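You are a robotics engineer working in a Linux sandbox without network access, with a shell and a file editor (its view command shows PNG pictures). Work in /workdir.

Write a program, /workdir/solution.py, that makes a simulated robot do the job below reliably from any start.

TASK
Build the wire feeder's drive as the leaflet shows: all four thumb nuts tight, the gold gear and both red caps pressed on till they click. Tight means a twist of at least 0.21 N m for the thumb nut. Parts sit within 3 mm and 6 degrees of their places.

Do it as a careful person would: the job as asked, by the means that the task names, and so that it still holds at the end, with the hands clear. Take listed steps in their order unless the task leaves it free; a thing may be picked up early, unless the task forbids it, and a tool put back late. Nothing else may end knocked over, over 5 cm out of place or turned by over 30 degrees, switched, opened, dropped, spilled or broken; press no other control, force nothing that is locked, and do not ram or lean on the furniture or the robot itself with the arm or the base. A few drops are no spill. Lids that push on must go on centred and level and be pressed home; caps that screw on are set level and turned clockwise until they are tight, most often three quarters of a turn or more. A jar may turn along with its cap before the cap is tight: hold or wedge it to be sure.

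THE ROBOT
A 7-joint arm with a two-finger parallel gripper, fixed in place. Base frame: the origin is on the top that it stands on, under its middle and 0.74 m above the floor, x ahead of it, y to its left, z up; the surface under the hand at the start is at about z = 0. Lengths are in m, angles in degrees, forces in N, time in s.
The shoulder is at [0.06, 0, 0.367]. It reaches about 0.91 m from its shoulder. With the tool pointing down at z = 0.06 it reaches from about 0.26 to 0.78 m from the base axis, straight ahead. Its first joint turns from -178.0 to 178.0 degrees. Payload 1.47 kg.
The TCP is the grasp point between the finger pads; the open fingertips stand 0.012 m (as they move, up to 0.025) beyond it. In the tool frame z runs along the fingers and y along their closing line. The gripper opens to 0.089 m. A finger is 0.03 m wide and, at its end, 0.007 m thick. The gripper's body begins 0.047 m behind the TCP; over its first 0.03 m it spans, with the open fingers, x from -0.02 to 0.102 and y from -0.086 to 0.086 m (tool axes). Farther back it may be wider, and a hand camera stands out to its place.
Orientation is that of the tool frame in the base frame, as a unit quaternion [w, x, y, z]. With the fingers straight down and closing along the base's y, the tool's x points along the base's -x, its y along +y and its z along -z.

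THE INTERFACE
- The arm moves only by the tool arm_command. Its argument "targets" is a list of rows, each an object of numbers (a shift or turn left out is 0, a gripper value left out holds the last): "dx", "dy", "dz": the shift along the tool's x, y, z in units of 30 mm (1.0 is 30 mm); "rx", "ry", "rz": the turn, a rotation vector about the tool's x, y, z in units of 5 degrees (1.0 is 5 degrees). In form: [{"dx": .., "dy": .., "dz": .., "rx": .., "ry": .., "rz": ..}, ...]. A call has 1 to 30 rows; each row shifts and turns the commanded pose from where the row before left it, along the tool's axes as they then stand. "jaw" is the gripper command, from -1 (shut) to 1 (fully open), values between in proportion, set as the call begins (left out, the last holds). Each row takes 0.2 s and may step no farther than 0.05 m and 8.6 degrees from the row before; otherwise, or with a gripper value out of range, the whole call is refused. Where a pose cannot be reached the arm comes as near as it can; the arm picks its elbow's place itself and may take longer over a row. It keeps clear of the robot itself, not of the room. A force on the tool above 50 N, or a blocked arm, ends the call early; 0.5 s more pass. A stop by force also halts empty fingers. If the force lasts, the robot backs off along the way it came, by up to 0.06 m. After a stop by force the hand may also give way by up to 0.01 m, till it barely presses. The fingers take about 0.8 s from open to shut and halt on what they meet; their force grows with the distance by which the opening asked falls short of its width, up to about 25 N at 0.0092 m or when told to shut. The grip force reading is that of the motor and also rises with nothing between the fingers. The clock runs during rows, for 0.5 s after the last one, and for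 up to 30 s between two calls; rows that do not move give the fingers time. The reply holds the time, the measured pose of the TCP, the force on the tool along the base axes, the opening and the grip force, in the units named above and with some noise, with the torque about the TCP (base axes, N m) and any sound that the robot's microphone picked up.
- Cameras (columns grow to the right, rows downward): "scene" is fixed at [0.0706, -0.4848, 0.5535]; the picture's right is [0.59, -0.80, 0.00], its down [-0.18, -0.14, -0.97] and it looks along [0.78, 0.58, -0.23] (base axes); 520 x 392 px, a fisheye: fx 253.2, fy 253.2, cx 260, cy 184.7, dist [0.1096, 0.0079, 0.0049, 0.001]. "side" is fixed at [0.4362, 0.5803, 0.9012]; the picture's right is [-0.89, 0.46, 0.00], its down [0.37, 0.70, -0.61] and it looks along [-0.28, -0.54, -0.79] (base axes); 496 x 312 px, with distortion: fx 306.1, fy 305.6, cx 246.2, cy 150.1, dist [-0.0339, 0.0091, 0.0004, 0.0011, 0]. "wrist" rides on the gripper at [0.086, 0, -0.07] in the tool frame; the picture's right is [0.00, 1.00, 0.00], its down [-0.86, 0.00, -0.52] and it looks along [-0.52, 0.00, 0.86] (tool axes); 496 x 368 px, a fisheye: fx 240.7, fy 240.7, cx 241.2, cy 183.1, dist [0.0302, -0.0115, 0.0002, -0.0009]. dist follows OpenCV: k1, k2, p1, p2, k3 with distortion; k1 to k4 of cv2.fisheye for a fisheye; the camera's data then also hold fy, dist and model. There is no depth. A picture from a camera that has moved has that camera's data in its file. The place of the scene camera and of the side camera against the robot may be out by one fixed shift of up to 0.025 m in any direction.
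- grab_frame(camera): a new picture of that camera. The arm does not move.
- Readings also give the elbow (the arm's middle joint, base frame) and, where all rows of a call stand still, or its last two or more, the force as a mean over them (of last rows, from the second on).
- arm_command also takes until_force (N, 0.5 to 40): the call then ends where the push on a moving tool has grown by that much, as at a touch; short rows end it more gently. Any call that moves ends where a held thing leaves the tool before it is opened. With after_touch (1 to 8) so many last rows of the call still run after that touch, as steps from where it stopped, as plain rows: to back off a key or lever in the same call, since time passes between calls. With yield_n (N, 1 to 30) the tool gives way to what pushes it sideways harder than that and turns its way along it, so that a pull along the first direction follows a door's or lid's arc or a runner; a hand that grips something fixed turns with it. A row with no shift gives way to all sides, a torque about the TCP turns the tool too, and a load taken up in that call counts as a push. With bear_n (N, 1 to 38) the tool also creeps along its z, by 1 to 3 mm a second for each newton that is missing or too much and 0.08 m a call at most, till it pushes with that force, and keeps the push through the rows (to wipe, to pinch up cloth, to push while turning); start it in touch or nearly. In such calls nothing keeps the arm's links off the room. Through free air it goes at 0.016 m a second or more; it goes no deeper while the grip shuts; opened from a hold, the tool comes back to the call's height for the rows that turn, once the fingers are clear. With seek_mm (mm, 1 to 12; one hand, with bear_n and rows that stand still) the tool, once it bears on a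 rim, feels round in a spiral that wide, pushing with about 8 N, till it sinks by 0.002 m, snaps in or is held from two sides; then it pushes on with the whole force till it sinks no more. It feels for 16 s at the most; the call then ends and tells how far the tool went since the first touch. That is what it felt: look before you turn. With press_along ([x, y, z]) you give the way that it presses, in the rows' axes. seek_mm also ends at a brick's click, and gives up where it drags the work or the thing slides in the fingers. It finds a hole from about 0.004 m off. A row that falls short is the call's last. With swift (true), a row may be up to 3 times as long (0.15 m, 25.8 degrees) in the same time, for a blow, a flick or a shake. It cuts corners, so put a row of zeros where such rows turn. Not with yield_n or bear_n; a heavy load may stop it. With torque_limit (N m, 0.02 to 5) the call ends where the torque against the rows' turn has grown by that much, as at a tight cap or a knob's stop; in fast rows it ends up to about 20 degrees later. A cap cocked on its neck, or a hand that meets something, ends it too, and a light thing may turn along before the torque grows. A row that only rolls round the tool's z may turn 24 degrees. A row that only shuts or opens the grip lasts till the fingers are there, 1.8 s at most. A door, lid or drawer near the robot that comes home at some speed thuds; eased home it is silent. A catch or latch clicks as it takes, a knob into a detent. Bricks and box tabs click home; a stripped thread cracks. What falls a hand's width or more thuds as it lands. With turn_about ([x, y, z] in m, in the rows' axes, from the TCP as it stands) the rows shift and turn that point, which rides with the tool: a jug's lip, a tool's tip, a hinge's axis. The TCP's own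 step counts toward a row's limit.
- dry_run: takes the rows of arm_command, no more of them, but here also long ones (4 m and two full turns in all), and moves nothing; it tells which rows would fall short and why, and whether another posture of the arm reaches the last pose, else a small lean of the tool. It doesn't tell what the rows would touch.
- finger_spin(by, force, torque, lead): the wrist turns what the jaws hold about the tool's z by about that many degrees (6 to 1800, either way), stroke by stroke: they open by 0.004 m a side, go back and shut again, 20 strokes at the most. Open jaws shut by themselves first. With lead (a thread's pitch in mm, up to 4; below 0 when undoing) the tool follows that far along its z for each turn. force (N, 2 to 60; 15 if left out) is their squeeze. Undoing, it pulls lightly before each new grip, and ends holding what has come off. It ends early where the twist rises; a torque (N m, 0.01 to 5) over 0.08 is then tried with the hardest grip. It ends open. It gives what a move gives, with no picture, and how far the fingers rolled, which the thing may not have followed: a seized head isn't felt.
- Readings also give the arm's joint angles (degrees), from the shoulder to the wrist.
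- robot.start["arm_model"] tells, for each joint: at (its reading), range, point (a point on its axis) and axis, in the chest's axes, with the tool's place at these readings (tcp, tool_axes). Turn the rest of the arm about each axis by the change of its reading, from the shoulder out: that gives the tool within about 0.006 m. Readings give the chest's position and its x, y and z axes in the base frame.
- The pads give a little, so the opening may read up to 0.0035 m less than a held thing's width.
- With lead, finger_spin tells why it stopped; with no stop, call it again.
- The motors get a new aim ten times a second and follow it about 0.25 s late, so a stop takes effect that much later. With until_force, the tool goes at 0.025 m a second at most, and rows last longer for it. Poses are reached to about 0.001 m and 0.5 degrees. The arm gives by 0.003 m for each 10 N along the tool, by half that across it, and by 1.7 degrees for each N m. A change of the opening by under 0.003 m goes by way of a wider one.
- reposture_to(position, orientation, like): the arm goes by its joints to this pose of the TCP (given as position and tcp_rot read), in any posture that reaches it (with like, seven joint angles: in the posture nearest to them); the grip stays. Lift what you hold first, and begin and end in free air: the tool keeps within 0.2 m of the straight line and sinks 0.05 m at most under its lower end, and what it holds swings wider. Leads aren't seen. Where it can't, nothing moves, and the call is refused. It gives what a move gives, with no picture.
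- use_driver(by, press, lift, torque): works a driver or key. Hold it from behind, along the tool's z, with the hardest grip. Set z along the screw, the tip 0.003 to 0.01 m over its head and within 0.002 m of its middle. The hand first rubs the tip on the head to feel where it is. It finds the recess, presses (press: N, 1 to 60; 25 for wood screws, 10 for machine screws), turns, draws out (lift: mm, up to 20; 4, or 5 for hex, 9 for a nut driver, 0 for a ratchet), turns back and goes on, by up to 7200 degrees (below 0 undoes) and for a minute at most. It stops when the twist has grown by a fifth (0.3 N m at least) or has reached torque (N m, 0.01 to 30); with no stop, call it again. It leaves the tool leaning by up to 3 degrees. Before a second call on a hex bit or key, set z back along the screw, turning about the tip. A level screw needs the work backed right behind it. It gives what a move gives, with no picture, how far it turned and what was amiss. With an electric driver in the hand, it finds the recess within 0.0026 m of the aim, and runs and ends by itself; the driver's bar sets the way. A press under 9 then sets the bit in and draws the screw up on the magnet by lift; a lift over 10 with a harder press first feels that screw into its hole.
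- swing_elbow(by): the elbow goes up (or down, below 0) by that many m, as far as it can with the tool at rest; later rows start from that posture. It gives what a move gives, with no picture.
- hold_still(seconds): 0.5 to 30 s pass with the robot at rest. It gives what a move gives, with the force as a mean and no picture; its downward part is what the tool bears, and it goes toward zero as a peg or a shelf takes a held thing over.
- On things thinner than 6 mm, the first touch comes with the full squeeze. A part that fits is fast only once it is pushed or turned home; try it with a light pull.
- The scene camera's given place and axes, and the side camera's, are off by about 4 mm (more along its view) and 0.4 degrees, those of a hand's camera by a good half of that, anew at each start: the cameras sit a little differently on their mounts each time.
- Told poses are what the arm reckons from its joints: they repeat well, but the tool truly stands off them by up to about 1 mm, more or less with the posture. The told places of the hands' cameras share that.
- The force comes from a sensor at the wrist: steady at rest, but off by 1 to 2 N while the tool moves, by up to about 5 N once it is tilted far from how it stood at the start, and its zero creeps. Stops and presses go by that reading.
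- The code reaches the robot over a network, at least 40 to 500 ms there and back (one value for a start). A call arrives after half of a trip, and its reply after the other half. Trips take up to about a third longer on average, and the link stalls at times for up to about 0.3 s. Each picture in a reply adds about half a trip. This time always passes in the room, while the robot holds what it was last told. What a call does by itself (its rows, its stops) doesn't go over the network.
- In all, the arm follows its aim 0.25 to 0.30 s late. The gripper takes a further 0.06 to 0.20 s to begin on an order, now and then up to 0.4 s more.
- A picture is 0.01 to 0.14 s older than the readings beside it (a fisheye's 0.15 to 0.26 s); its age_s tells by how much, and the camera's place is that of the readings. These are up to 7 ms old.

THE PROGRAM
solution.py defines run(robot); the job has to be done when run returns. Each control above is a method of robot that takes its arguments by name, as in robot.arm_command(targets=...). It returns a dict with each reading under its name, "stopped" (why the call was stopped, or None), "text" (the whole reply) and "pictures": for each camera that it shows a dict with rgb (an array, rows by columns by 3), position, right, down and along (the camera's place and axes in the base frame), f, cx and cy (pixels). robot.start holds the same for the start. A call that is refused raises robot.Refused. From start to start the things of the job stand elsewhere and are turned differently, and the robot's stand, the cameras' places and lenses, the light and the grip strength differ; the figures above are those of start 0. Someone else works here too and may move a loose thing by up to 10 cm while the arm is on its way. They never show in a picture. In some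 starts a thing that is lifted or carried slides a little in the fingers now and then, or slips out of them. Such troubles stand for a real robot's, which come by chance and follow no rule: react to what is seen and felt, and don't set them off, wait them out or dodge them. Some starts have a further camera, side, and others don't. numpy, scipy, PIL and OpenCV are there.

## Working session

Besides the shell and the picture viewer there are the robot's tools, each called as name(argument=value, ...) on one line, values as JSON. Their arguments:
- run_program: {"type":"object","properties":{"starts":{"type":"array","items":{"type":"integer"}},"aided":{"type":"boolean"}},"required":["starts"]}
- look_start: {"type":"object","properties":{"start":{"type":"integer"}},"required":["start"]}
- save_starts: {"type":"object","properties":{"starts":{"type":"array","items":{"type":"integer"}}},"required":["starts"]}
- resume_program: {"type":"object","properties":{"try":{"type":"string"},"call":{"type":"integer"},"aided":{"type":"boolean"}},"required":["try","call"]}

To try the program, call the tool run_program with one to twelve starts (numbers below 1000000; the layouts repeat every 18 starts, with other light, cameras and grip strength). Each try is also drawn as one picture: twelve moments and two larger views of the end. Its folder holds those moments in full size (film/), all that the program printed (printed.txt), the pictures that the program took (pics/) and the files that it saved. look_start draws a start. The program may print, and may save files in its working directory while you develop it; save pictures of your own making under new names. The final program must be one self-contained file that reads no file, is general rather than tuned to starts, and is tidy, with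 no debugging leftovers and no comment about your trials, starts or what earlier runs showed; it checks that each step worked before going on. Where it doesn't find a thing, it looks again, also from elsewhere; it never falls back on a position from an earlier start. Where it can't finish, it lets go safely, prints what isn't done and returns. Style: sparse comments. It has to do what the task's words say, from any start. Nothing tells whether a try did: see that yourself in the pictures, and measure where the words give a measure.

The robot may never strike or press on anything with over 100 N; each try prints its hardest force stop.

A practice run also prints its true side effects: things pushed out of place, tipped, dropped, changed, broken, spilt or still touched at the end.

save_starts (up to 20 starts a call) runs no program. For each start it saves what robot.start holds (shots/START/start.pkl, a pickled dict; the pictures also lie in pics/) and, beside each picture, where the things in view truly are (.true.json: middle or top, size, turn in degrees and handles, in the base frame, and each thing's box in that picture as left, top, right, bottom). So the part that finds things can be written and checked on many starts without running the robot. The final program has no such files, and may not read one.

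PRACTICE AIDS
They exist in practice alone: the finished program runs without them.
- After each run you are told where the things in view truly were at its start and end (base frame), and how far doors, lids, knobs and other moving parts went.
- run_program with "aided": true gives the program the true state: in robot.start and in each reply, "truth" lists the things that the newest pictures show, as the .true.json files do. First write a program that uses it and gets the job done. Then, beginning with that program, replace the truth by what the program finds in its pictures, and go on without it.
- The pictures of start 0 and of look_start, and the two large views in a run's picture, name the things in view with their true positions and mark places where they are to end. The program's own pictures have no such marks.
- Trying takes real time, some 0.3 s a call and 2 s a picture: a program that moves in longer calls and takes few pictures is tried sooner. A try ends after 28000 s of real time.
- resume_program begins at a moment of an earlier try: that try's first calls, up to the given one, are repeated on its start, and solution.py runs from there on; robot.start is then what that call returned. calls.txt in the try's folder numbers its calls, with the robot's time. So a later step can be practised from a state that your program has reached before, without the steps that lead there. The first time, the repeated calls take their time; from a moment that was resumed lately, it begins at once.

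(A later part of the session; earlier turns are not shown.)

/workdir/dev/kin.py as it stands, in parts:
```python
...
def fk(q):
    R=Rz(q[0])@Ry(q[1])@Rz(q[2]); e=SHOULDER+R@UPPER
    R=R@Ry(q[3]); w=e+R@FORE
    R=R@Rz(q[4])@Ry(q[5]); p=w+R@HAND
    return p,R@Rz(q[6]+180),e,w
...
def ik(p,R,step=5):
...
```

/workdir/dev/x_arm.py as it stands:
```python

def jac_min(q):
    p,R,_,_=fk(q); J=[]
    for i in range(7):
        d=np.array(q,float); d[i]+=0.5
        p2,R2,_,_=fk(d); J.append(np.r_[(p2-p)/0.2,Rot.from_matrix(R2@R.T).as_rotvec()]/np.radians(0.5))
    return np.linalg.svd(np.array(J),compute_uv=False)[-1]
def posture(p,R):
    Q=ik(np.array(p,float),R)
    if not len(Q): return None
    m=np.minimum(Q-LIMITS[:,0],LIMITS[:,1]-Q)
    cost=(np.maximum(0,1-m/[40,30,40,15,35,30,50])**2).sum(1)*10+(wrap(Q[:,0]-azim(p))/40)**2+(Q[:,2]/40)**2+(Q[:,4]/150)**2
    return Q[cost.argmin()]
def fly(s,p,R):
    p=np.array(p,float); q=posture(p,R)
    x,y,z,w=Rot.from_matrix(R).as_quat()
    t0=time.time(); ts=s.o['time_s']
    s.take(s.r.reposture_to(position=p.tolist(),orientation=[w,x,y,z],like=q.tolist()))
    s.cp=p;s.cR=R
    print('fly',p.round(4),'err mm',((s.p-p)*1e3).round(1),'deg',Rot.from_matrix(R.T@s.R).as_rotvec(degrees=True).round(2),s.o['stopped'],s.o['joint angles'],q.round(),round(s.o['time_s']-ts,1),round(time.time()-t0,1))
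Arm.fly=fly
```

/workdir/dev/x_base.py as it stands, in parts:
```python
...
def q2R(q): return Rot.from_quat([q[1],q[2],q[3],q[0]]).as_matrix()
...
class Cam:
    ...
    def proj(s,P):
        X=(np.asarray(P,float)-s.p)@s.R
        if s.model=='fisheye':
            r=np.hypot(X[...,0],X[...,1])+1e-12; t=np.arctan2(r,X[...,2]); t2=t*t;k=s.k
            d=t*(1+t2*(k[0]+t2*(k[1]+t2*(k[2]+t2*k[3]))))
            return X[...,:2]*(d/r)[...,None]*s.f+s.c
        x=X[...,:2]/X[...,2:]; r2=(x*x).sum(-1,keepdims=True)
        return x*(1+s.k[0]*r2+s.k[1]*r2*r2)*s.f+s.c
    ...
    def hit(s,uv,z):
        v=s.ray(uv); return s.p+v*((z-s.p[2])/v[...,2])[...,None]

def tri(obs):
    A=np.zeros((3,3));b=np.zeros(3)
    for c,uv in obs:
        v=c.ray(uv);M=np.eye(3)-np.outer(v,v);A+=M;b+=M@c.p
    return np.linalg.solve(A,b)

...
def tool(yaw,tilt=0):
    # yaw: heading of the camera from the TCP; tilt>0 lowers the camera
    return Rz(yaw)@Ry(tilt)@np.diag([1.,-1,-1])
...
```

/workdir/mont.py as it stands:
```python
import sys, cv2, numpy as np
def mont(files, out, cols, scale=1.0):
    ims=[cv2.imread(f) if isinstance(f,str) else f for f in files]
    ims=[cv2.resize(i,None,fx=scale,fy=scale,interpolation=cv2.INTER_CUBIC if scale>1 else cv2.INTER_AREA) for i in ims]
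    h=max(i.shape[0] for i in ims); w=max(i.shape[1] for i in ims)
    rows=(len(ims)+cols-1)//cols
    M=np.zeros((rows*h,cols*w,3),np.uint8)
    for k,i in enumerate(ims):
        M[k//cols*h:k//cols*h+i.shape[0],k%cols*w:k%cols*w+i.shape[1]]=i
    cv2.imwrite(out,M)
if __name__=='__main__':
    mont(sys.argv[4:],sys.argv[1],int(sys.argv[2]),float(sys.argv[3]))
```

View /workdir/pics/a.png

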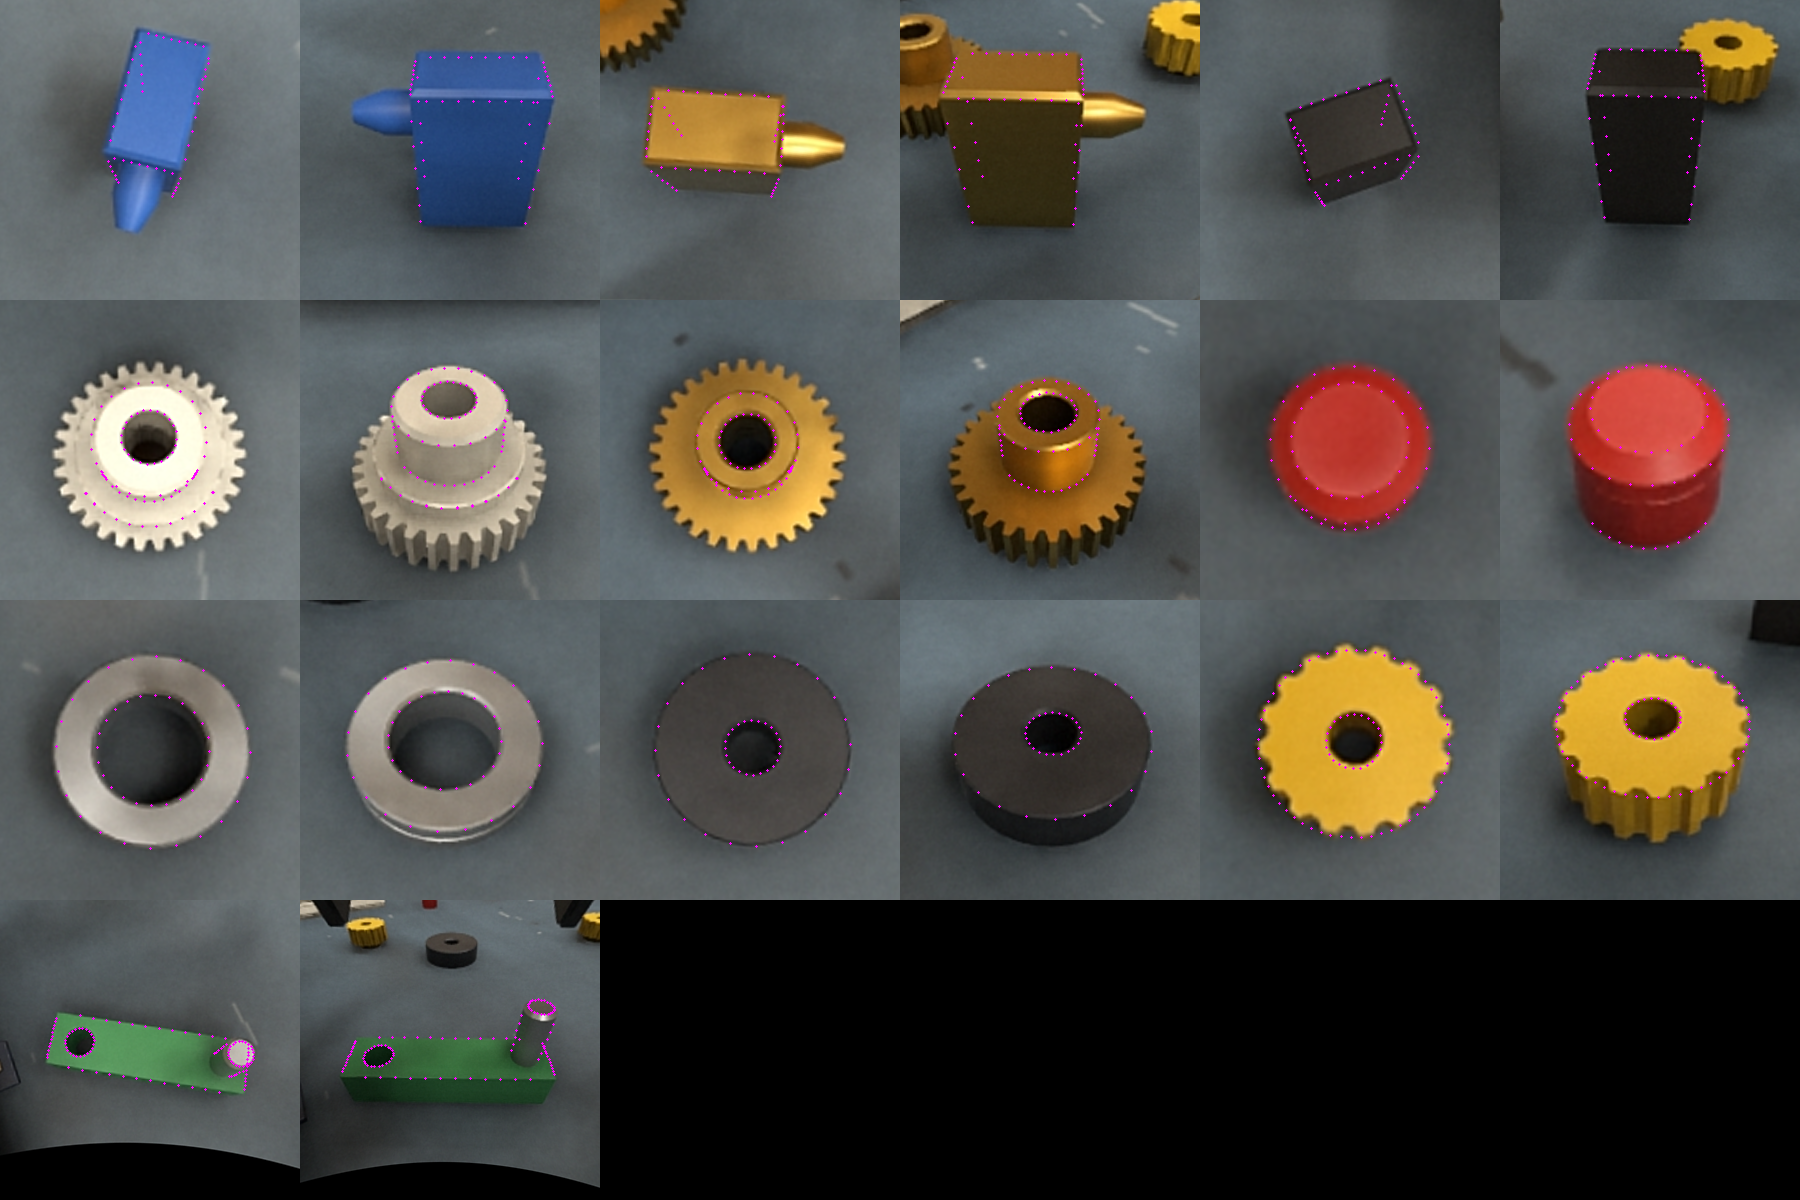

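```bash
cd /workdir
cat > dev/t1.py <<'E'
import sys; sys.path.insert(0,'dev')
exec(open('dev/x_base.py').read()+open('dev/kin.py').read()+open('dev/x_arm.py').read())
np.set_printoptions(suppress=True,precision=2,linewidth=200)
print(posture([0.215,0.017,0.15],tool(45)))
for r in (0.14,0.17,0.2):
  for z in (0.03,0.09,0.15):
    print('r',r,'z',z)
    for q in ik(np.array([0.06+r,0,z]),tool(0),20):
        if q[6]<=0 and abs(q[0])<=90: print('   ',q.round(),round(jac_min(q),2),fk(q)[2])
L=pickle.load(open('runs/004_start0/log.pkl','rb'))
c=Cam(L[1]['pic']); print(c.hit([(0.5*146,0.5*580),(0.5*480,0.5*600),(0.5*480,0.5*545)],0.1)*1e3)
c2=Cam(L[3]['pic']); print(c2.hit([(0.5*(1107-992),0.5*492),(0.5*(1195-992),0)],0.1)*1e3)
c3=Cam(L[10]['pic']); print(tri([(c2,(0.5*(1107-992),0.5*492)),(c3,(0.5*(1882-992),0.5*(1290-736)))])*1e3,tri([(c2,(0.5*(1136-992),0.5*452)),(c3,(0.5*(1847-992),0.5*(1237-736)))])*1e3)
E
python3 dev/t1.py
```

```text
[ -63.36  -21.29   54.36  164.83 -146.64  -32.44   95.  ]
r 0.14 z 0.03
    [   4.   21.   -1.  162.  174.    3. -170.] 0.2 [0.21 0.01 0.62]
    [  14.   20.   -3.  163.  161.    3. -150.] 0.18 [0.21 0.03 0.62]
    [  27.   20.   -9.  165.  148.    6. -130.] 0.17 [0.2  0.06 0.62]
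    [  46.   21.  -20.  168.  136.   10. -110.] 0.18 [0.18 0.09 0.62]
    [ 73.  25. -39. 171. 126.  19. -90.] 0.23 [0.14 0.14 0.62]
    [-66.  74.  58. 176.  60. -72. -70.] 0.24 [ 0.22 -0.25  0.42]
    [-76. -40. 125. 176. 120.  37. -70.] 0.28 [0.05 0.22 0.57]
    [-50.  48.  54. 180.  55. -48. -50.] 0.18 [ 0.25 -0.15  0.54]
    [-50. -66. 126. 180. 125.  66. -50.] 0.26 [-0.09  0.24  0.46]
r 0.14 z 0.09
    [ -19.    4.   22.  165.  173.  -12. -170.] 0.08 [ 0.13 -0.    0.66]
    [ -48.    5.   58.  166.  159.  -12. -150.] 0.07 [ 0.13 -0.01  0.66]
    [ -65.    7.   81.  168.  145.  -13. -130.] 0.08 [ 0.13 -0.02  0.66]
    [ -74.   11.   96.  171.  130.  -15. -110.] 0.1 [ 0.12 -0.04  0.66]
    [-77.  19. 101. 176. 114. -20. -90.] 0.14 [ 0.13 -0.07  0.65]
r 0.14 z 0.15
    [  18.  -13.  -14.  165.  173.  -28. -170.] 0.23 [ 0.05 -0.02  0.66]
    [  47.  -17.  -36.  166.  159.  -29. -150.] 0.21 [ 0.05 -0.05  0.66]
    [  66.  -24.  -49.  168.  145.  -33. -130.] 0.23 [ 0.06 -0.1   0.65]
    [  81.  -37.  -58.  171.  130.  -42. -110.] 0.3 [ 0.08 -0.16  0.62]
    [-85.  62. 111. 176. 113. -63. -90.] 0.31 [ 0.13 -0.24  0.52]
r 0.17 z 0.03
    [   3.   22.    0.  156.  173.   -1. -170.] 0.2 [0.22 0.01 0.62]
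    [   9.   22.    0.  157.  159.   -0. -150.] 0.18 [0.22 0.02 0.62]
    [  17.   21.   -2.  160.  145.    1. -130.] 0.15 [0.21 0.04 0.62]
    [  32.   21.  -11.  163.  132.    5. -110.] 0.14 [0.19 0.07 0.62]
    [-78. 101.  62. 167.  61. -94. -90.] 0.36 [ 0.16 -0.27  0.29]
    [ 60.  23. -32. 167. 119.  14. -90.] 0.18 [0.16 0.12 0.62]
    [-61.  63.  62. 171.  67. -60. -70.] 0.24 [ 0.23 -0.22  0.48]
    [-82. -41. 123. 171. 113.  37. -70.] 0.29 [0.07 0.22 0.57]
    [-44.  38.  54. 176.  59. -35. -50.] 0.18 [ 0.24 -0.11  0.58]
    [-54. -78. 122. 176. 121.  76. -50.] 0.29 [-0.08  0.26  0.4 ]
    [-29.  26.  38. 179.  39. -26. -30.] 0.21 [ 0.22 -0.05  0.61]
    [ -30. -103.  140.  179.  141.  102.  -30.] 0.23 [-0.16  0.17  0.26]
r 0.17 z 0.09
    [ -11.    7.   14.  159.  173.  -14. -170.] 0.11 [ 0.15 -0.    0.65]
    [ -31.    8.   40.  160.  158.  -14. -150.] 0.11 [ 0.15 -0.01  0.65]
    [ -48.   10.   62.  163.  143.  -15. -130.] 0.12 [ 0.15 -0.03  0.65]
    [ -61.   15.   79.  166.  126.  -18. -110.] 0.14 [ 0.15 -0.05  0.65]
    [-69.  27.  89. 170. 107. -28. -90.] 0.19 [ 0.16 -0.11  0.63]
r 0.17 z 0.15
    [  30.   -8.  -27.  159.  173.  -28. -170.] 0.19 [ 0.08 -0.02  0.66]
    [  63.  -13.  -53.  160.  158.  -30. -150.] 0.16 [ 0.08 -0.05  0.66]
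    [  78.  -22.  -63.  163.  143.  -34. -130.] 0.2 [ 0.09 -0.1   0.65]
    [  89.  -37.  -68.  166.  126.  -43. -110.] 0.3 [ 0.11 -0.16  0.61]
    [-80.  69. 104. 170. 107. -71. -90.] 0.36 [ 0.16 -0.26  0.49]
r 0.2 z 0.03
    [   1.   25.    2.  151.  173.   -5. -170.] 0.21 [0.23 0.   0.61]
    [   4.   24.    4.  152.  158.   -4. -150.] 0.18 [0.23 0.02 0.61]
    [   8.   23.    5.  154.  142.   -3. -130.] 0.14 [0.22 0.03 0.62]
    [  17.   22.    1.  158.  127.   -0. -110.] 0.11 [0.21 0.05 0.62]
    [-73.  95.  67. 162.  67. -87. -90.] 0.38 [ 0.19 -0.26  0.32]
    [ 40.  22. -18. 162. 113.   7. -90.] 0.13 [0.19 0.09 0.62]
    [-53.  50.  61. 167.  73. -44. -70.] 0.21 [ 0.24 -0.16  0.54]
    [-90. -41. 123. 167. 107.  35. -70.] 0.29 [0.1  0.21 0.57]
    [-34.  29.  47. 171.  61. -24. -50.] 0.15 [ 0.23 -0.07  0.61]
    [-58. -89. 119. 171. 119.  84. -50.] 0.32 [-0.06  0.27  0.35]
    [-21.  22.  31. 175.  40. -18. -30.] 0.18 [ 0.21 -0.03  0.62]
    [ -8.  19.  12. 177.  14. -16. -10.] 0.23 [ 0.21 -0.01  0.63]
r 0.2 z 0.09
    [  -9.   11.   11.  153.  172.  -16. -170.] 0.15 [ 0.17 -0.01  0.64]
    [ -25.   12.   33.  155.  157.  -17. -150.] 0.15 [ 0.17 -0.02  0.64]
    [ -41.   14.   54.  157.  140.  -18. -130.] 0.15 [ 0.17 -0.04  0.64]
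    [ -55.   20.   71.  161.  123.  -23. -110.] 0.18 [ 0.17 -0.07  0.64]
    [-67.  41.  83. 165. 101. -41. -90.] 0.24 [ 0.18 -0.16  0.59]
    [-59. -35.  88. 175.  81.  36. -50.] 0.23 [0.02 0.17 0.61]
    [-55. -85. 100. 175.  99.  85. -50.] 0.3 [-0.07  0.27  0.38]
    [-33. -12.  51. 179.  48.  12. -30.] 0.18 [0.06 0.05 0.66]
r 0.2 z 0.15
    [  70.   -4.  -66.  153.  172.  -29. -170.] 0.09 [ 0.11 -0.02  0.66]
    [  86.  -12.  -76.  155.  157.  -30. -150.] 0.11 [ 0.11 -0.05  0.66]
    [ -89.   22.  104.  157.  140.  -35. -130.] 0.2 [ 0.11 -0.1   0.64]
    [ -83.   38.  103.  161.  123.  -46. -110.] 0.32 [ 0.13 -0.17  0.6 ]
    [-75.  82.  99. 165. 100. -84. -90.] 0.42 [ 0.18 -0.27  0.42]
    [-55. -95.  80. 175.  81.  95. -50.] 0.31 [-0.07  0.27  0.35]
    [-31. -46.  49. 179.  49.  47. -30.] 0.33 [-0.08  0.13  0.59]
[[116.75 224.72 100.  ]
 [134.39  17.95 100.  ]
 [180.52  17.67 100.  ]]
[[ 138.53 -131.34  100.  ]
 [ 135.44   86.06  100.  ]]
[ 140.57 -126.    103.74] [ 140.57 -126.01   72.13]
```

```bash
cd /workdir
cat > dev/t2.py <<'E'
from fit import *
ims=[]
for s,cn in ((5,'side'),(6,'side'),(3,'scene'),(2,'scene'),(7,'side'),(0,'scene')):
    d=pickle.load(open(f'shots/{s}/start.pkl','rb')); c=Cam(d['pictures'][cn]); p=np.array(d['position']); R=q2R(d['tcp_rot'])
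    A,B=np.meshgrid(np.arange(-0.1,0.22,0.0005),np.arange(-0.25,0.05,0.0005))
    P=p+np.dstack([A,0*A,B])@R.T
    im=cv2.remap(c.rgb,c.proj(P).astype(np.float32),None,cv2.INTER_CUBIC)[:,:,::-1].copy()
    for a in np.arange(-0.1,0.22,0.05):
        for b in np.arange(-0.25,0.05,0.05): cv2.circle(im,(int((a+0.1)/0.0005),int((b+0.25)/0.0005)),2,(0,0,255),-1)
    cv2.circle(im,(int(0.186/0.0005),int(0.18/0.0005)),3,(0,255,0),-1)
    print(R.T@(c.p-p))
    ims.append(im)
mont(ims,'pics/a.png',3,0.8)
obs={0:((405,183),(470,10),(322,160)),1:((1085-595,187),(1130-595,10),(992-595,157)),2:((1678-1190,128),(1775-1190,10),None),7:((985-595,938-748),(1040-595,10),None),5:((1592-1190,528-374),(1640-1190,10),None)}
o=[]
for s,v in obs.items():
    c=Cam(pickle.load(open(f'shots/{s}/start.pkl','rb'))['pictures']['side']); print(c.hit(np.array(v[0])/1.2,0.105)*1e3); o.append((c,np.array(v[0])/1.2))
print(tri(o)*1e3)
E
python3 dev/t2.py
```

```text
[ 0.33  0.56 -0.49]
[ 0.07  0.63 -0.65]
[-0.03  0.35 -0.27]
[ 0.2  -0.27 -0.19]
[ 0.37  0.72 -0.48]
[ 0.27 -0.23 -0.25]
[-105.19  186.37  105.  ]
[-123.95  174.8   105.  ]
[-99.44 178.01 105.  ]
[-95.7  101.55 105.  ]
[-92.   161.27 105.  ]
[-85.96 192.12 143.72]
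```

View /workdir/pics/a.png

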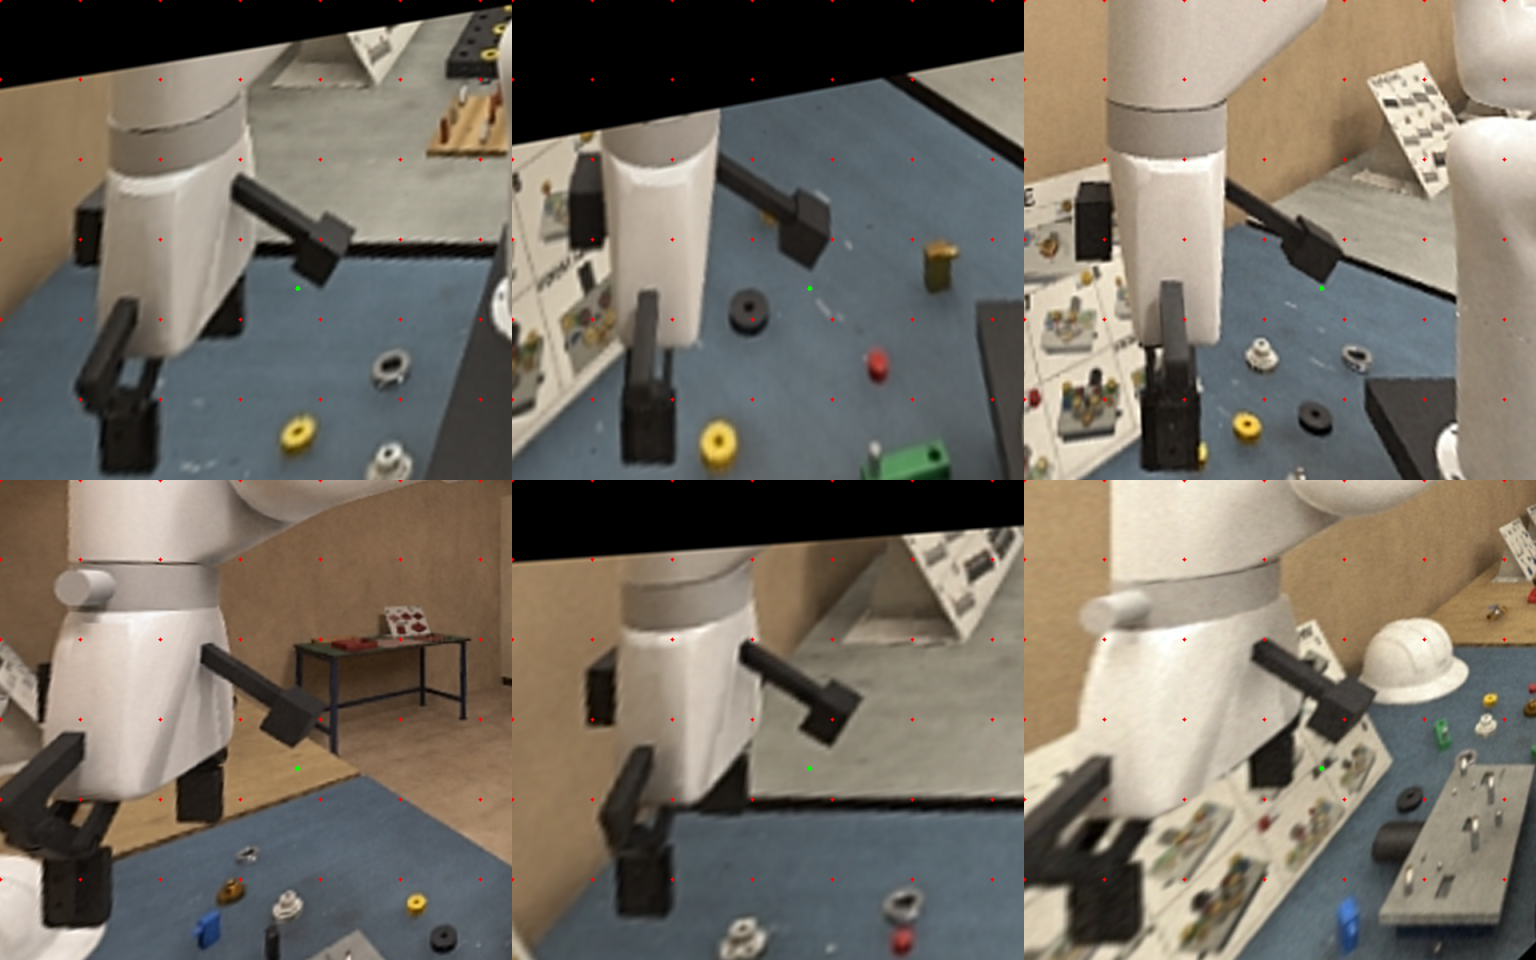

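save_starts(starts=[18,25,36,43,100,101,1000,1001,5003,77777])

```text
shots/18: start.pkl, pics/000_scene.true.json, pics/000_wrist.true.json, pics/000_side.true.json
shots/25: start.pkl, pics/000_scene.true.json, pics/000_wrist.true.json, pics/000_side.true.json
shots/36: start.pkl, pics/000_scene.true.json, pics/000_wrist.true.json, pics/000_side.true.json
shots/43: start.pkl, pics/000_scene.true.json, pics/000_wrist.true.json, pics/000_side.true.json
shots/100: start.pkl, pics/000_scene.true.json, pics/000_wrist.true.json, pics/000_side.true.json
shots/101: start.pkl, pics/000_scene.true.json, pics/000_wrist.true.json, pics/000_side.true.json
shots/1000: start.pkl, pics/000_scene.true.json, pics/000_wrist.true.json, pics/000_side.true.json
shots/1001: start.pkl, pics/000_scene.true.json, pics/000_wrist.true.json, pics/000_side.true.json
shots/5003: start.pkl, pics/000_scene.true.json, pics/000_wrist.true.json, pics/000_side.true.json
shots/77777: start.pkl, pics/000_scene.true.json, pics/000_wrist.true.json, pics/000_side.true.json
```

```bash
cd /workdir
cat > dev/t2.py <<'E'
from fit import *
ims=[]
for s in list(range(18))+[18, 25, 36, 43, 100, 101, 1000, 1001, 5003, 77777]:
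    d=pickle.load(open(f'shots/{s}/start.pkl','rb'))
    w=d['pictures']['wrist']
    if s>17: print(s,s%18,d['position'],list(d['pictures']),w['f'],w['rgb'].shape,w['dist'],q2R(d['tcp_rot']).T@(w['position']-d['position'])*1e3,d['chest position'])
    if 'side' not in d['pictures']: continue
    c=Cam(d['pictures']['side'])
    X,Y=np.meshgrid(np.arange(0.2,-0.25,-0.002),np.arange(0.3,-0.25,-0.002),indexing='ij')
    im=cv2.remap(c.rgb,c.proj(np.dstack([X,Y,0*X+0.104])).astype(np.float32),None,cv2.INTER_CUBIC)[:,:,::-1].copy()
    cv2.rectangle(im,(int((0.3-0.215)/0.002),int(0.059/0.002)),(int(0.428/0.002),int(0.35/0.002)),(0,0,255))
    cv2.putText(im,str(s),(5,20),0,0.6,(0,255,255),2)
    ims.append(im)
mont(ims,'pics/a.png',7,0.9)
E
python3 dev/t2.py
```

```text
18 0 [0.424, 0.0032, 0.3102] ['scene', 'wrist', 'side'] 240.7 (368, 496, 3) [ 0.03 -0.01  0.   -0.  ] [ 85.3   0.4 -70.8] [-0.0001, -0.0001, 0.3668]
25 7 [0.3969, 0.117, 0.3574] ['scene', 'wrist', 'side'] 240.7 (368, 496, 3) [ 0.03 -0.01  0.   -0.  ] [ 86.2    0.57 -70.5 ] [0.0001, 0.0002, 0.3669]
36 0 [0.4283, 0.1412, 0.3128] ['scene', 'wrist', 'side'] 240.7 (368, 496, 3) [ 0.03 -0.01  0.   -0.  ] [ 86.2  -0.7 -70.7] [-0.0001, -0.0001, 0.367]
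43 7 [0.4469, -0.1217, 0.3566] ['scene', 'wrist', 'side'] 240.7 (368, 496, 3) [ 0.03 -0.01  0.   -0.  ] [ 84.9   0.1 -70.7] [0.0001, -0.0001, 0.367]
100 10 [0.4591, -0.0599, 0.326] ['scene', 'wrist', 'side'] 240.7 (368, 496, 3) [ 0.03 -0.01  0.   -0.  ] [ 85.6  -0.7 -70.8] [-0.0, -0.0001, 0.3671]
101 11 [0.2391, 0.3585, 0.3748] ['scene', 'wrist', 'side'] 240.7 (368, 496, 3) [ 0.03 -0.01  0.   -0.  ] [ 86.3  -0.7 -70.6] [0.0001, 0.0001, 0.3669]
1000 10 [0.2406, -0.2718, 0.309] ['scene', 'wrist', 'side'] 240.7 (368, 496, 3) [ 0.03 -0.01  0.   -0.  ] [ 85.5   -0.65 -70.6 ] [0.0, 0.0001, 0.3669]
1001 11 [0.2716, 0.345, 0.2741] ['scene', 'wrist', 'side'] 240.7 (368, 496, 3) [ 0.03 -0.01  0.   -0.  ] [ 84.8    0.23 -70.8 ] [0.0002, -0.0, 0.367]
5003 17 [0.3679, 0.3244, 0.2979] ['scene', 'wrist', 'side'] 240.7 (368, 496, 3) [ 0.03 -0.01  0.   -0.  ] [ 85.9   -0.53 -70.7 ] [0.0001, 0.0001, 0.3669]
77777 17 [0.4265, -0.0035, 0.3235] ['scene', 'wrist', 'side'] 240.7 (368, 496, 3) [ 0.03 -0.01  0.   -0.  ] [ 85.15   0.93 -71.03] [-0.0, -0.0001, 0.3669]
```

View /workdir/pics/a.png

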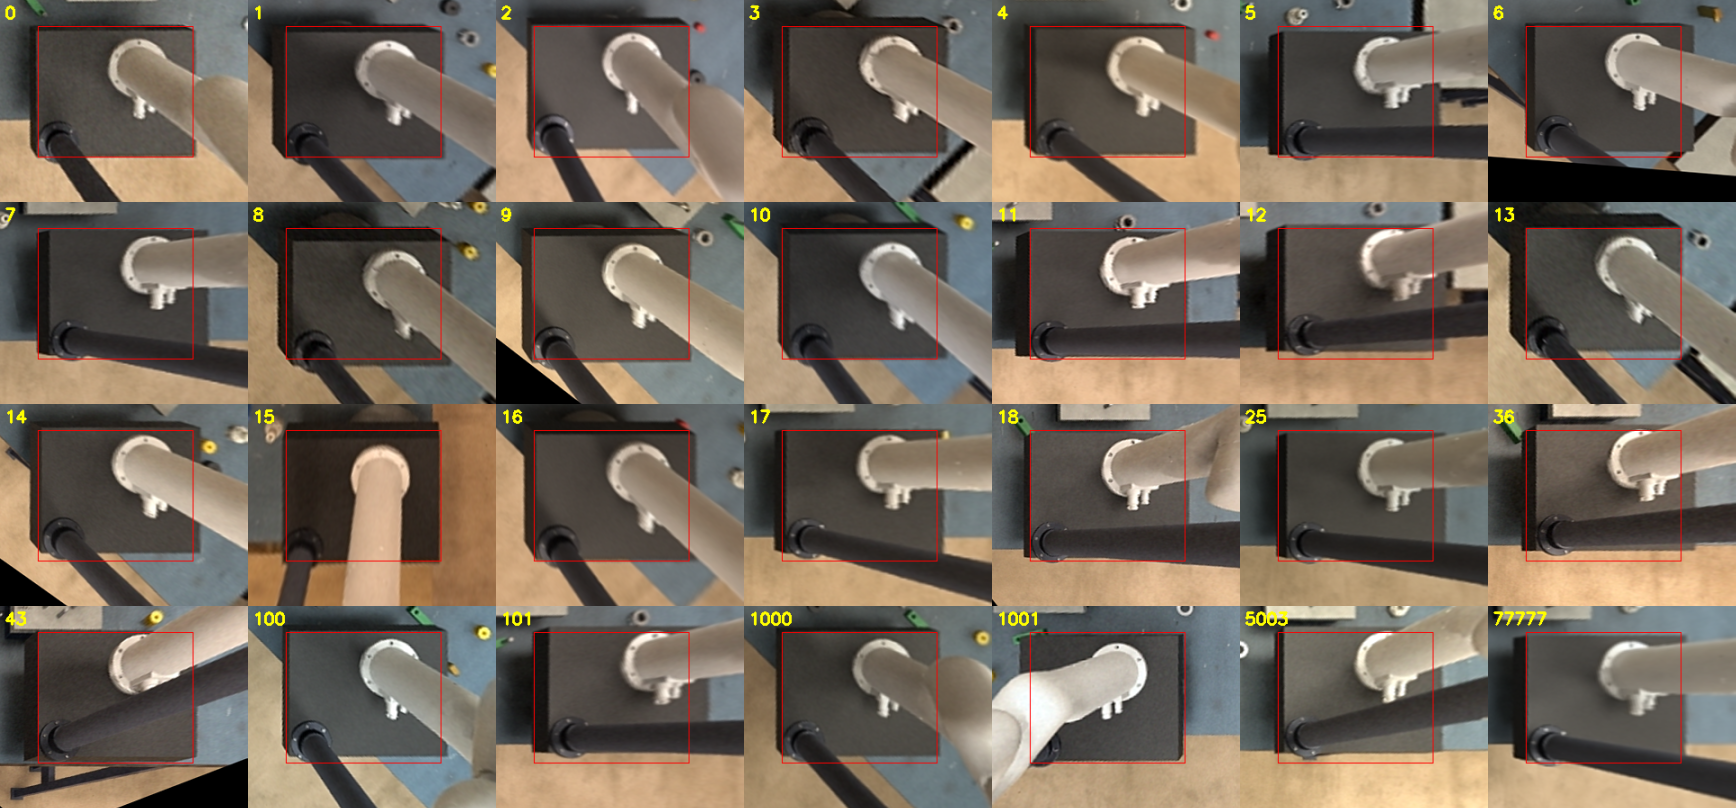

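```bash
cd /workdir && ls && ls dev runs && cat dev/x_base.py
```

```text
dev
mont.py
pics
runs
shots
solution.py
start0
dev:
cal5.pkl
fit.py
kin.py
t1.py
t2.py
x_arm.py
x_base.py

runs:
002_start0
003_start0
004_start0
005_start0
006_start0
006_start1
006_start2
006_start3
006_start4
006_start5
007_start10
007_start11
007_start12
007_start13
007_start14
007_start15
007_start16
007_start17
007_start6
007_start7
007_start8
007_start9
008_start5
import numpy as np, cv2, pickle, time
from scipy.spatial.transform import Rotation as Rot

def q2R(q): return Rot.from_quat([q[1],q[2],q[3],q[0]]).as_matrix()
def Rz(a): return Rot.from_euler('z',a,degrees=True).as_matrix()
def Ry(a): return Rot.from_euler('y',a,degrees=True).as_matrix()
def Rx(a): return Rot.from_euler('x',a,degrees=True).as_matrix()
DOWN=np.diag([-1.,1,-1])
def down(yaw,pitch=0): return Rz(yaw)@Ry(-pitch)@DOWN

class Cam:
    def __init__(s,p):
        s.rgb=p.get('rgb'); s.p=np.array(p['position'],float)
        s.R=np.array([p['right'],p['down'],p['along']],float).T
        u,_,vt=np.linalg.svd(s.R); s.R=u@vt
        s.f=np.array([p['f'],p.get('fy',p['f'])]); s.c=np.array([p['cx'],p['cy']]); s.k=np.array(p['dist'],float); s.model=p['model']
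    def proj(s,P):
        X=(np.asarray(P,float)-s.p)@s.R
        if s.model=='fisheye':
            r=np.hypot(X[...,0],X[...,1])+1e-12; t=np.arctan2(r,X[...,2]); t2=t*t;k=s.k
            d=t*(1+t2*(k[0]+t2*(k[1]+t2*(k[2]+t2*k[3]))))
            return X[...,:2]*(d/r)[...,None]*s.f+s.c
        x=X[...,:2]/X[...,2:]; r2=(x*x).sum(-1,keepdims=True)
        return x*(1+s.k[0]*r2+s.k[1]*r2*r2)*s.f+s.c
    def ray(s,uv):
        x=(np.asarray(uv,float)-s.c)/s.f; d=np.linalg.norm(x,axis=-1)+1e-12;k=s.k
        if s.model=='fisheye':
            t=d.copy()
            for _ in range(8):
                t2=t*t; t=d/(1+t2*(k[0]+t2*(k[1]+t2*(k[2]+t2*k[3]))))
        else:
            r=d.copy()
            for _ in range(8): r=d/(1+k[0]*r*r+k[1]*r**4)
            t=np.arctan(r)
        v=np.concatenate([x*(np.sin(t)/d)[...,None],np.cos(t)[...,None]],-1)
        return v@s.R.T
    def hit(s,uv,z):
        v=s.ray(uv); return s.p+v*((z-s.p[2])/v[...,2])[...,None]

def tri(obs):
    A=np.zeros((3,3));b=np.zeros(3)
    for c,uv in obs:
        v=c.ray(uv);M=np.eye(3)-np.outer(v,v);A+=M;b+=M@c.p
    return np.linalg.solve(A,b)

class Arm:
    def __init__(s,robot):
        s.r=robot; s.take(robot.start); s.cp=s.p.copy(); s.cR=s.R.copy(); s.log=[]
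    def take(s,o):
        s.o=o; s.p=np.array(o['position'],float); s.R=q2R(o['tcp_rot']); return o
    def rows(s,p0,R0,p1,R1,step=0.04,turn=8):
        rv=Rot.from_matrix(R0.T@R1).as_rotvec(degrees=True)
        n=max(1,int(np.ceil(max(np.linalg.norm(p1-p0)/step,np.linalg.norm(rv)/turn))))
        out=[];R=R0
        for i in range(n):
            d=R.T@(p1-p0)/n/0.03
            out.append(dict(dx=d[0],dy=d[1],dz=d[2],rx=rv[0]/n/5,ry=rv[1]/n/5,rz=rv[2]/n/5))
            R=R@Rot.from_rotvec(rv/n,degrees=True).as_matrix()
        return [{k:float(v) for k,v in r.items()} for r in out]
    def go(s,p,R=None,step=0.04,**kw):
        p=np.array(p,float); R=s.cR if R is None else R
        rows=s.rows(s.p,s.R,p,R,step)
        for i in range(0,len(rows),30):
            s.take(s.r.arm_command(targets=rows[i:i+30],**kw))
        s.cp=p;s.cR=R
        print('go',p.round(4),'err mm',((s.p-p)*1e3).round(1),'deg',Rot.from_matrix(R.T@s.R).as_rotvec(degrees=True).round(2),s.o['stopped'],s.o['joint angles'],s.o['time_s'])
        return s.o
    def pic(s,tag=''):
        o=s.r.grab_frame(camera='wrist'); p=o['pictures']['wrist']
        s.log.append(dict(tag=tag,pic=p,o={k:v for k,v in o.items() if k!='pictures'},p=s.p,R=s.R))
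        return Cam(p)
    def save(s): pickle.dump(s.log,open('log.pkl','wb'))

CAM=np.array([0.086,0,-0.07])
SH=np.array([0.06,0.0])
def wrap(a): return (a+180)%360-180
def azim(p): return np.degrees(np.arctan2(p[1]-SH[1],p[0]-SH[0]))
def tool(yaw,tilt=0):
    # yaw: heading of the camera from the TCP; tilt>0 lowers the camera
    return Rz(yaw)@Ry(tilt)@np.diag([1.,-1,-1])
def split(R):
    z=-R[:,2]; ax=np.cross([0,0,1],z); n=np.linalg.norm(ax)
    rv=ax/max(n,1e-9)*np.arctan2(n,z[2])
    x=Rot.from_rotvec(-rv).apply(R[:,0])
    return np.degrees(np.arctan2(x[1],x[0])),rv
def coords(p,R):
    yaw,rv=split(R); az=azim(p)
    return np.array([az,np.linalg.norm(p[:2]-SH),p[2],wrap(az-yaw),*(Rz(-az)@rv)[:2]])
def uncoords(c):
    p=np.array([SH[0]+c[1]*np.cos(np.radians(c[0])),SH[1]+c[1]*np.sin(np.radians(c[0])),c[2]])
    return p,Rot.from_rotvec(Rz(c[0])@[c[4],c[5],0]).as_matrix()@tool(c[0]-c[3])
def torows(poses):
    rows=[]
    for (p0,R0),(p1,R1) in zip(poses,poses[1:]):
        d=R0.T@(p1-p0)/0.03; rv=Rot.from_matrix(R0.T@R1).as_rotvec(degrees=True)/5
        rows.append(dict(zip(['dx','dy','dz','rx','ry','rz'],map(float,[*d,*rv]))))
    return rows
def travel(s,p,R,still=0,**kw):
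    p=np.array(p,float)
    c0=coords(s.cp,s.cR); c1=coords(p,R)
    q7=s.o['joint angles'][6]; c0[3]=q7+wrap(c0[3]-q7)
    n=1
    while True:
        poses=[uncoords(c0+(c1-c0)*i/n) for i in range(n+1)]
        rows=torows(poses)
        if all(np.linalg.norm([r['dx'],r['dy'],r['dz']])<1.55 and np.linalg.norm([r['rx'],r['ry'],r['rz']])<1.68 for r in rows): break
        n+=1
    rows+=[dict(dx=0.)]*still
    for i in range(0,len(rows),30): s.take(s.r.arm_command(targets=rows[i:i+30],**kw))
    s.cp=p;s.cR=R
    print('tr',p.round(4),'err mm',((s.p-p)*1e3).round(1),'deg',Rot.from_matrix(R.T@s.R).as_rotvec(degrees=True).round(2),s.o['stopped'],s.o['joint angles'],s.o['time_s'])
Arm.travel=travel
```

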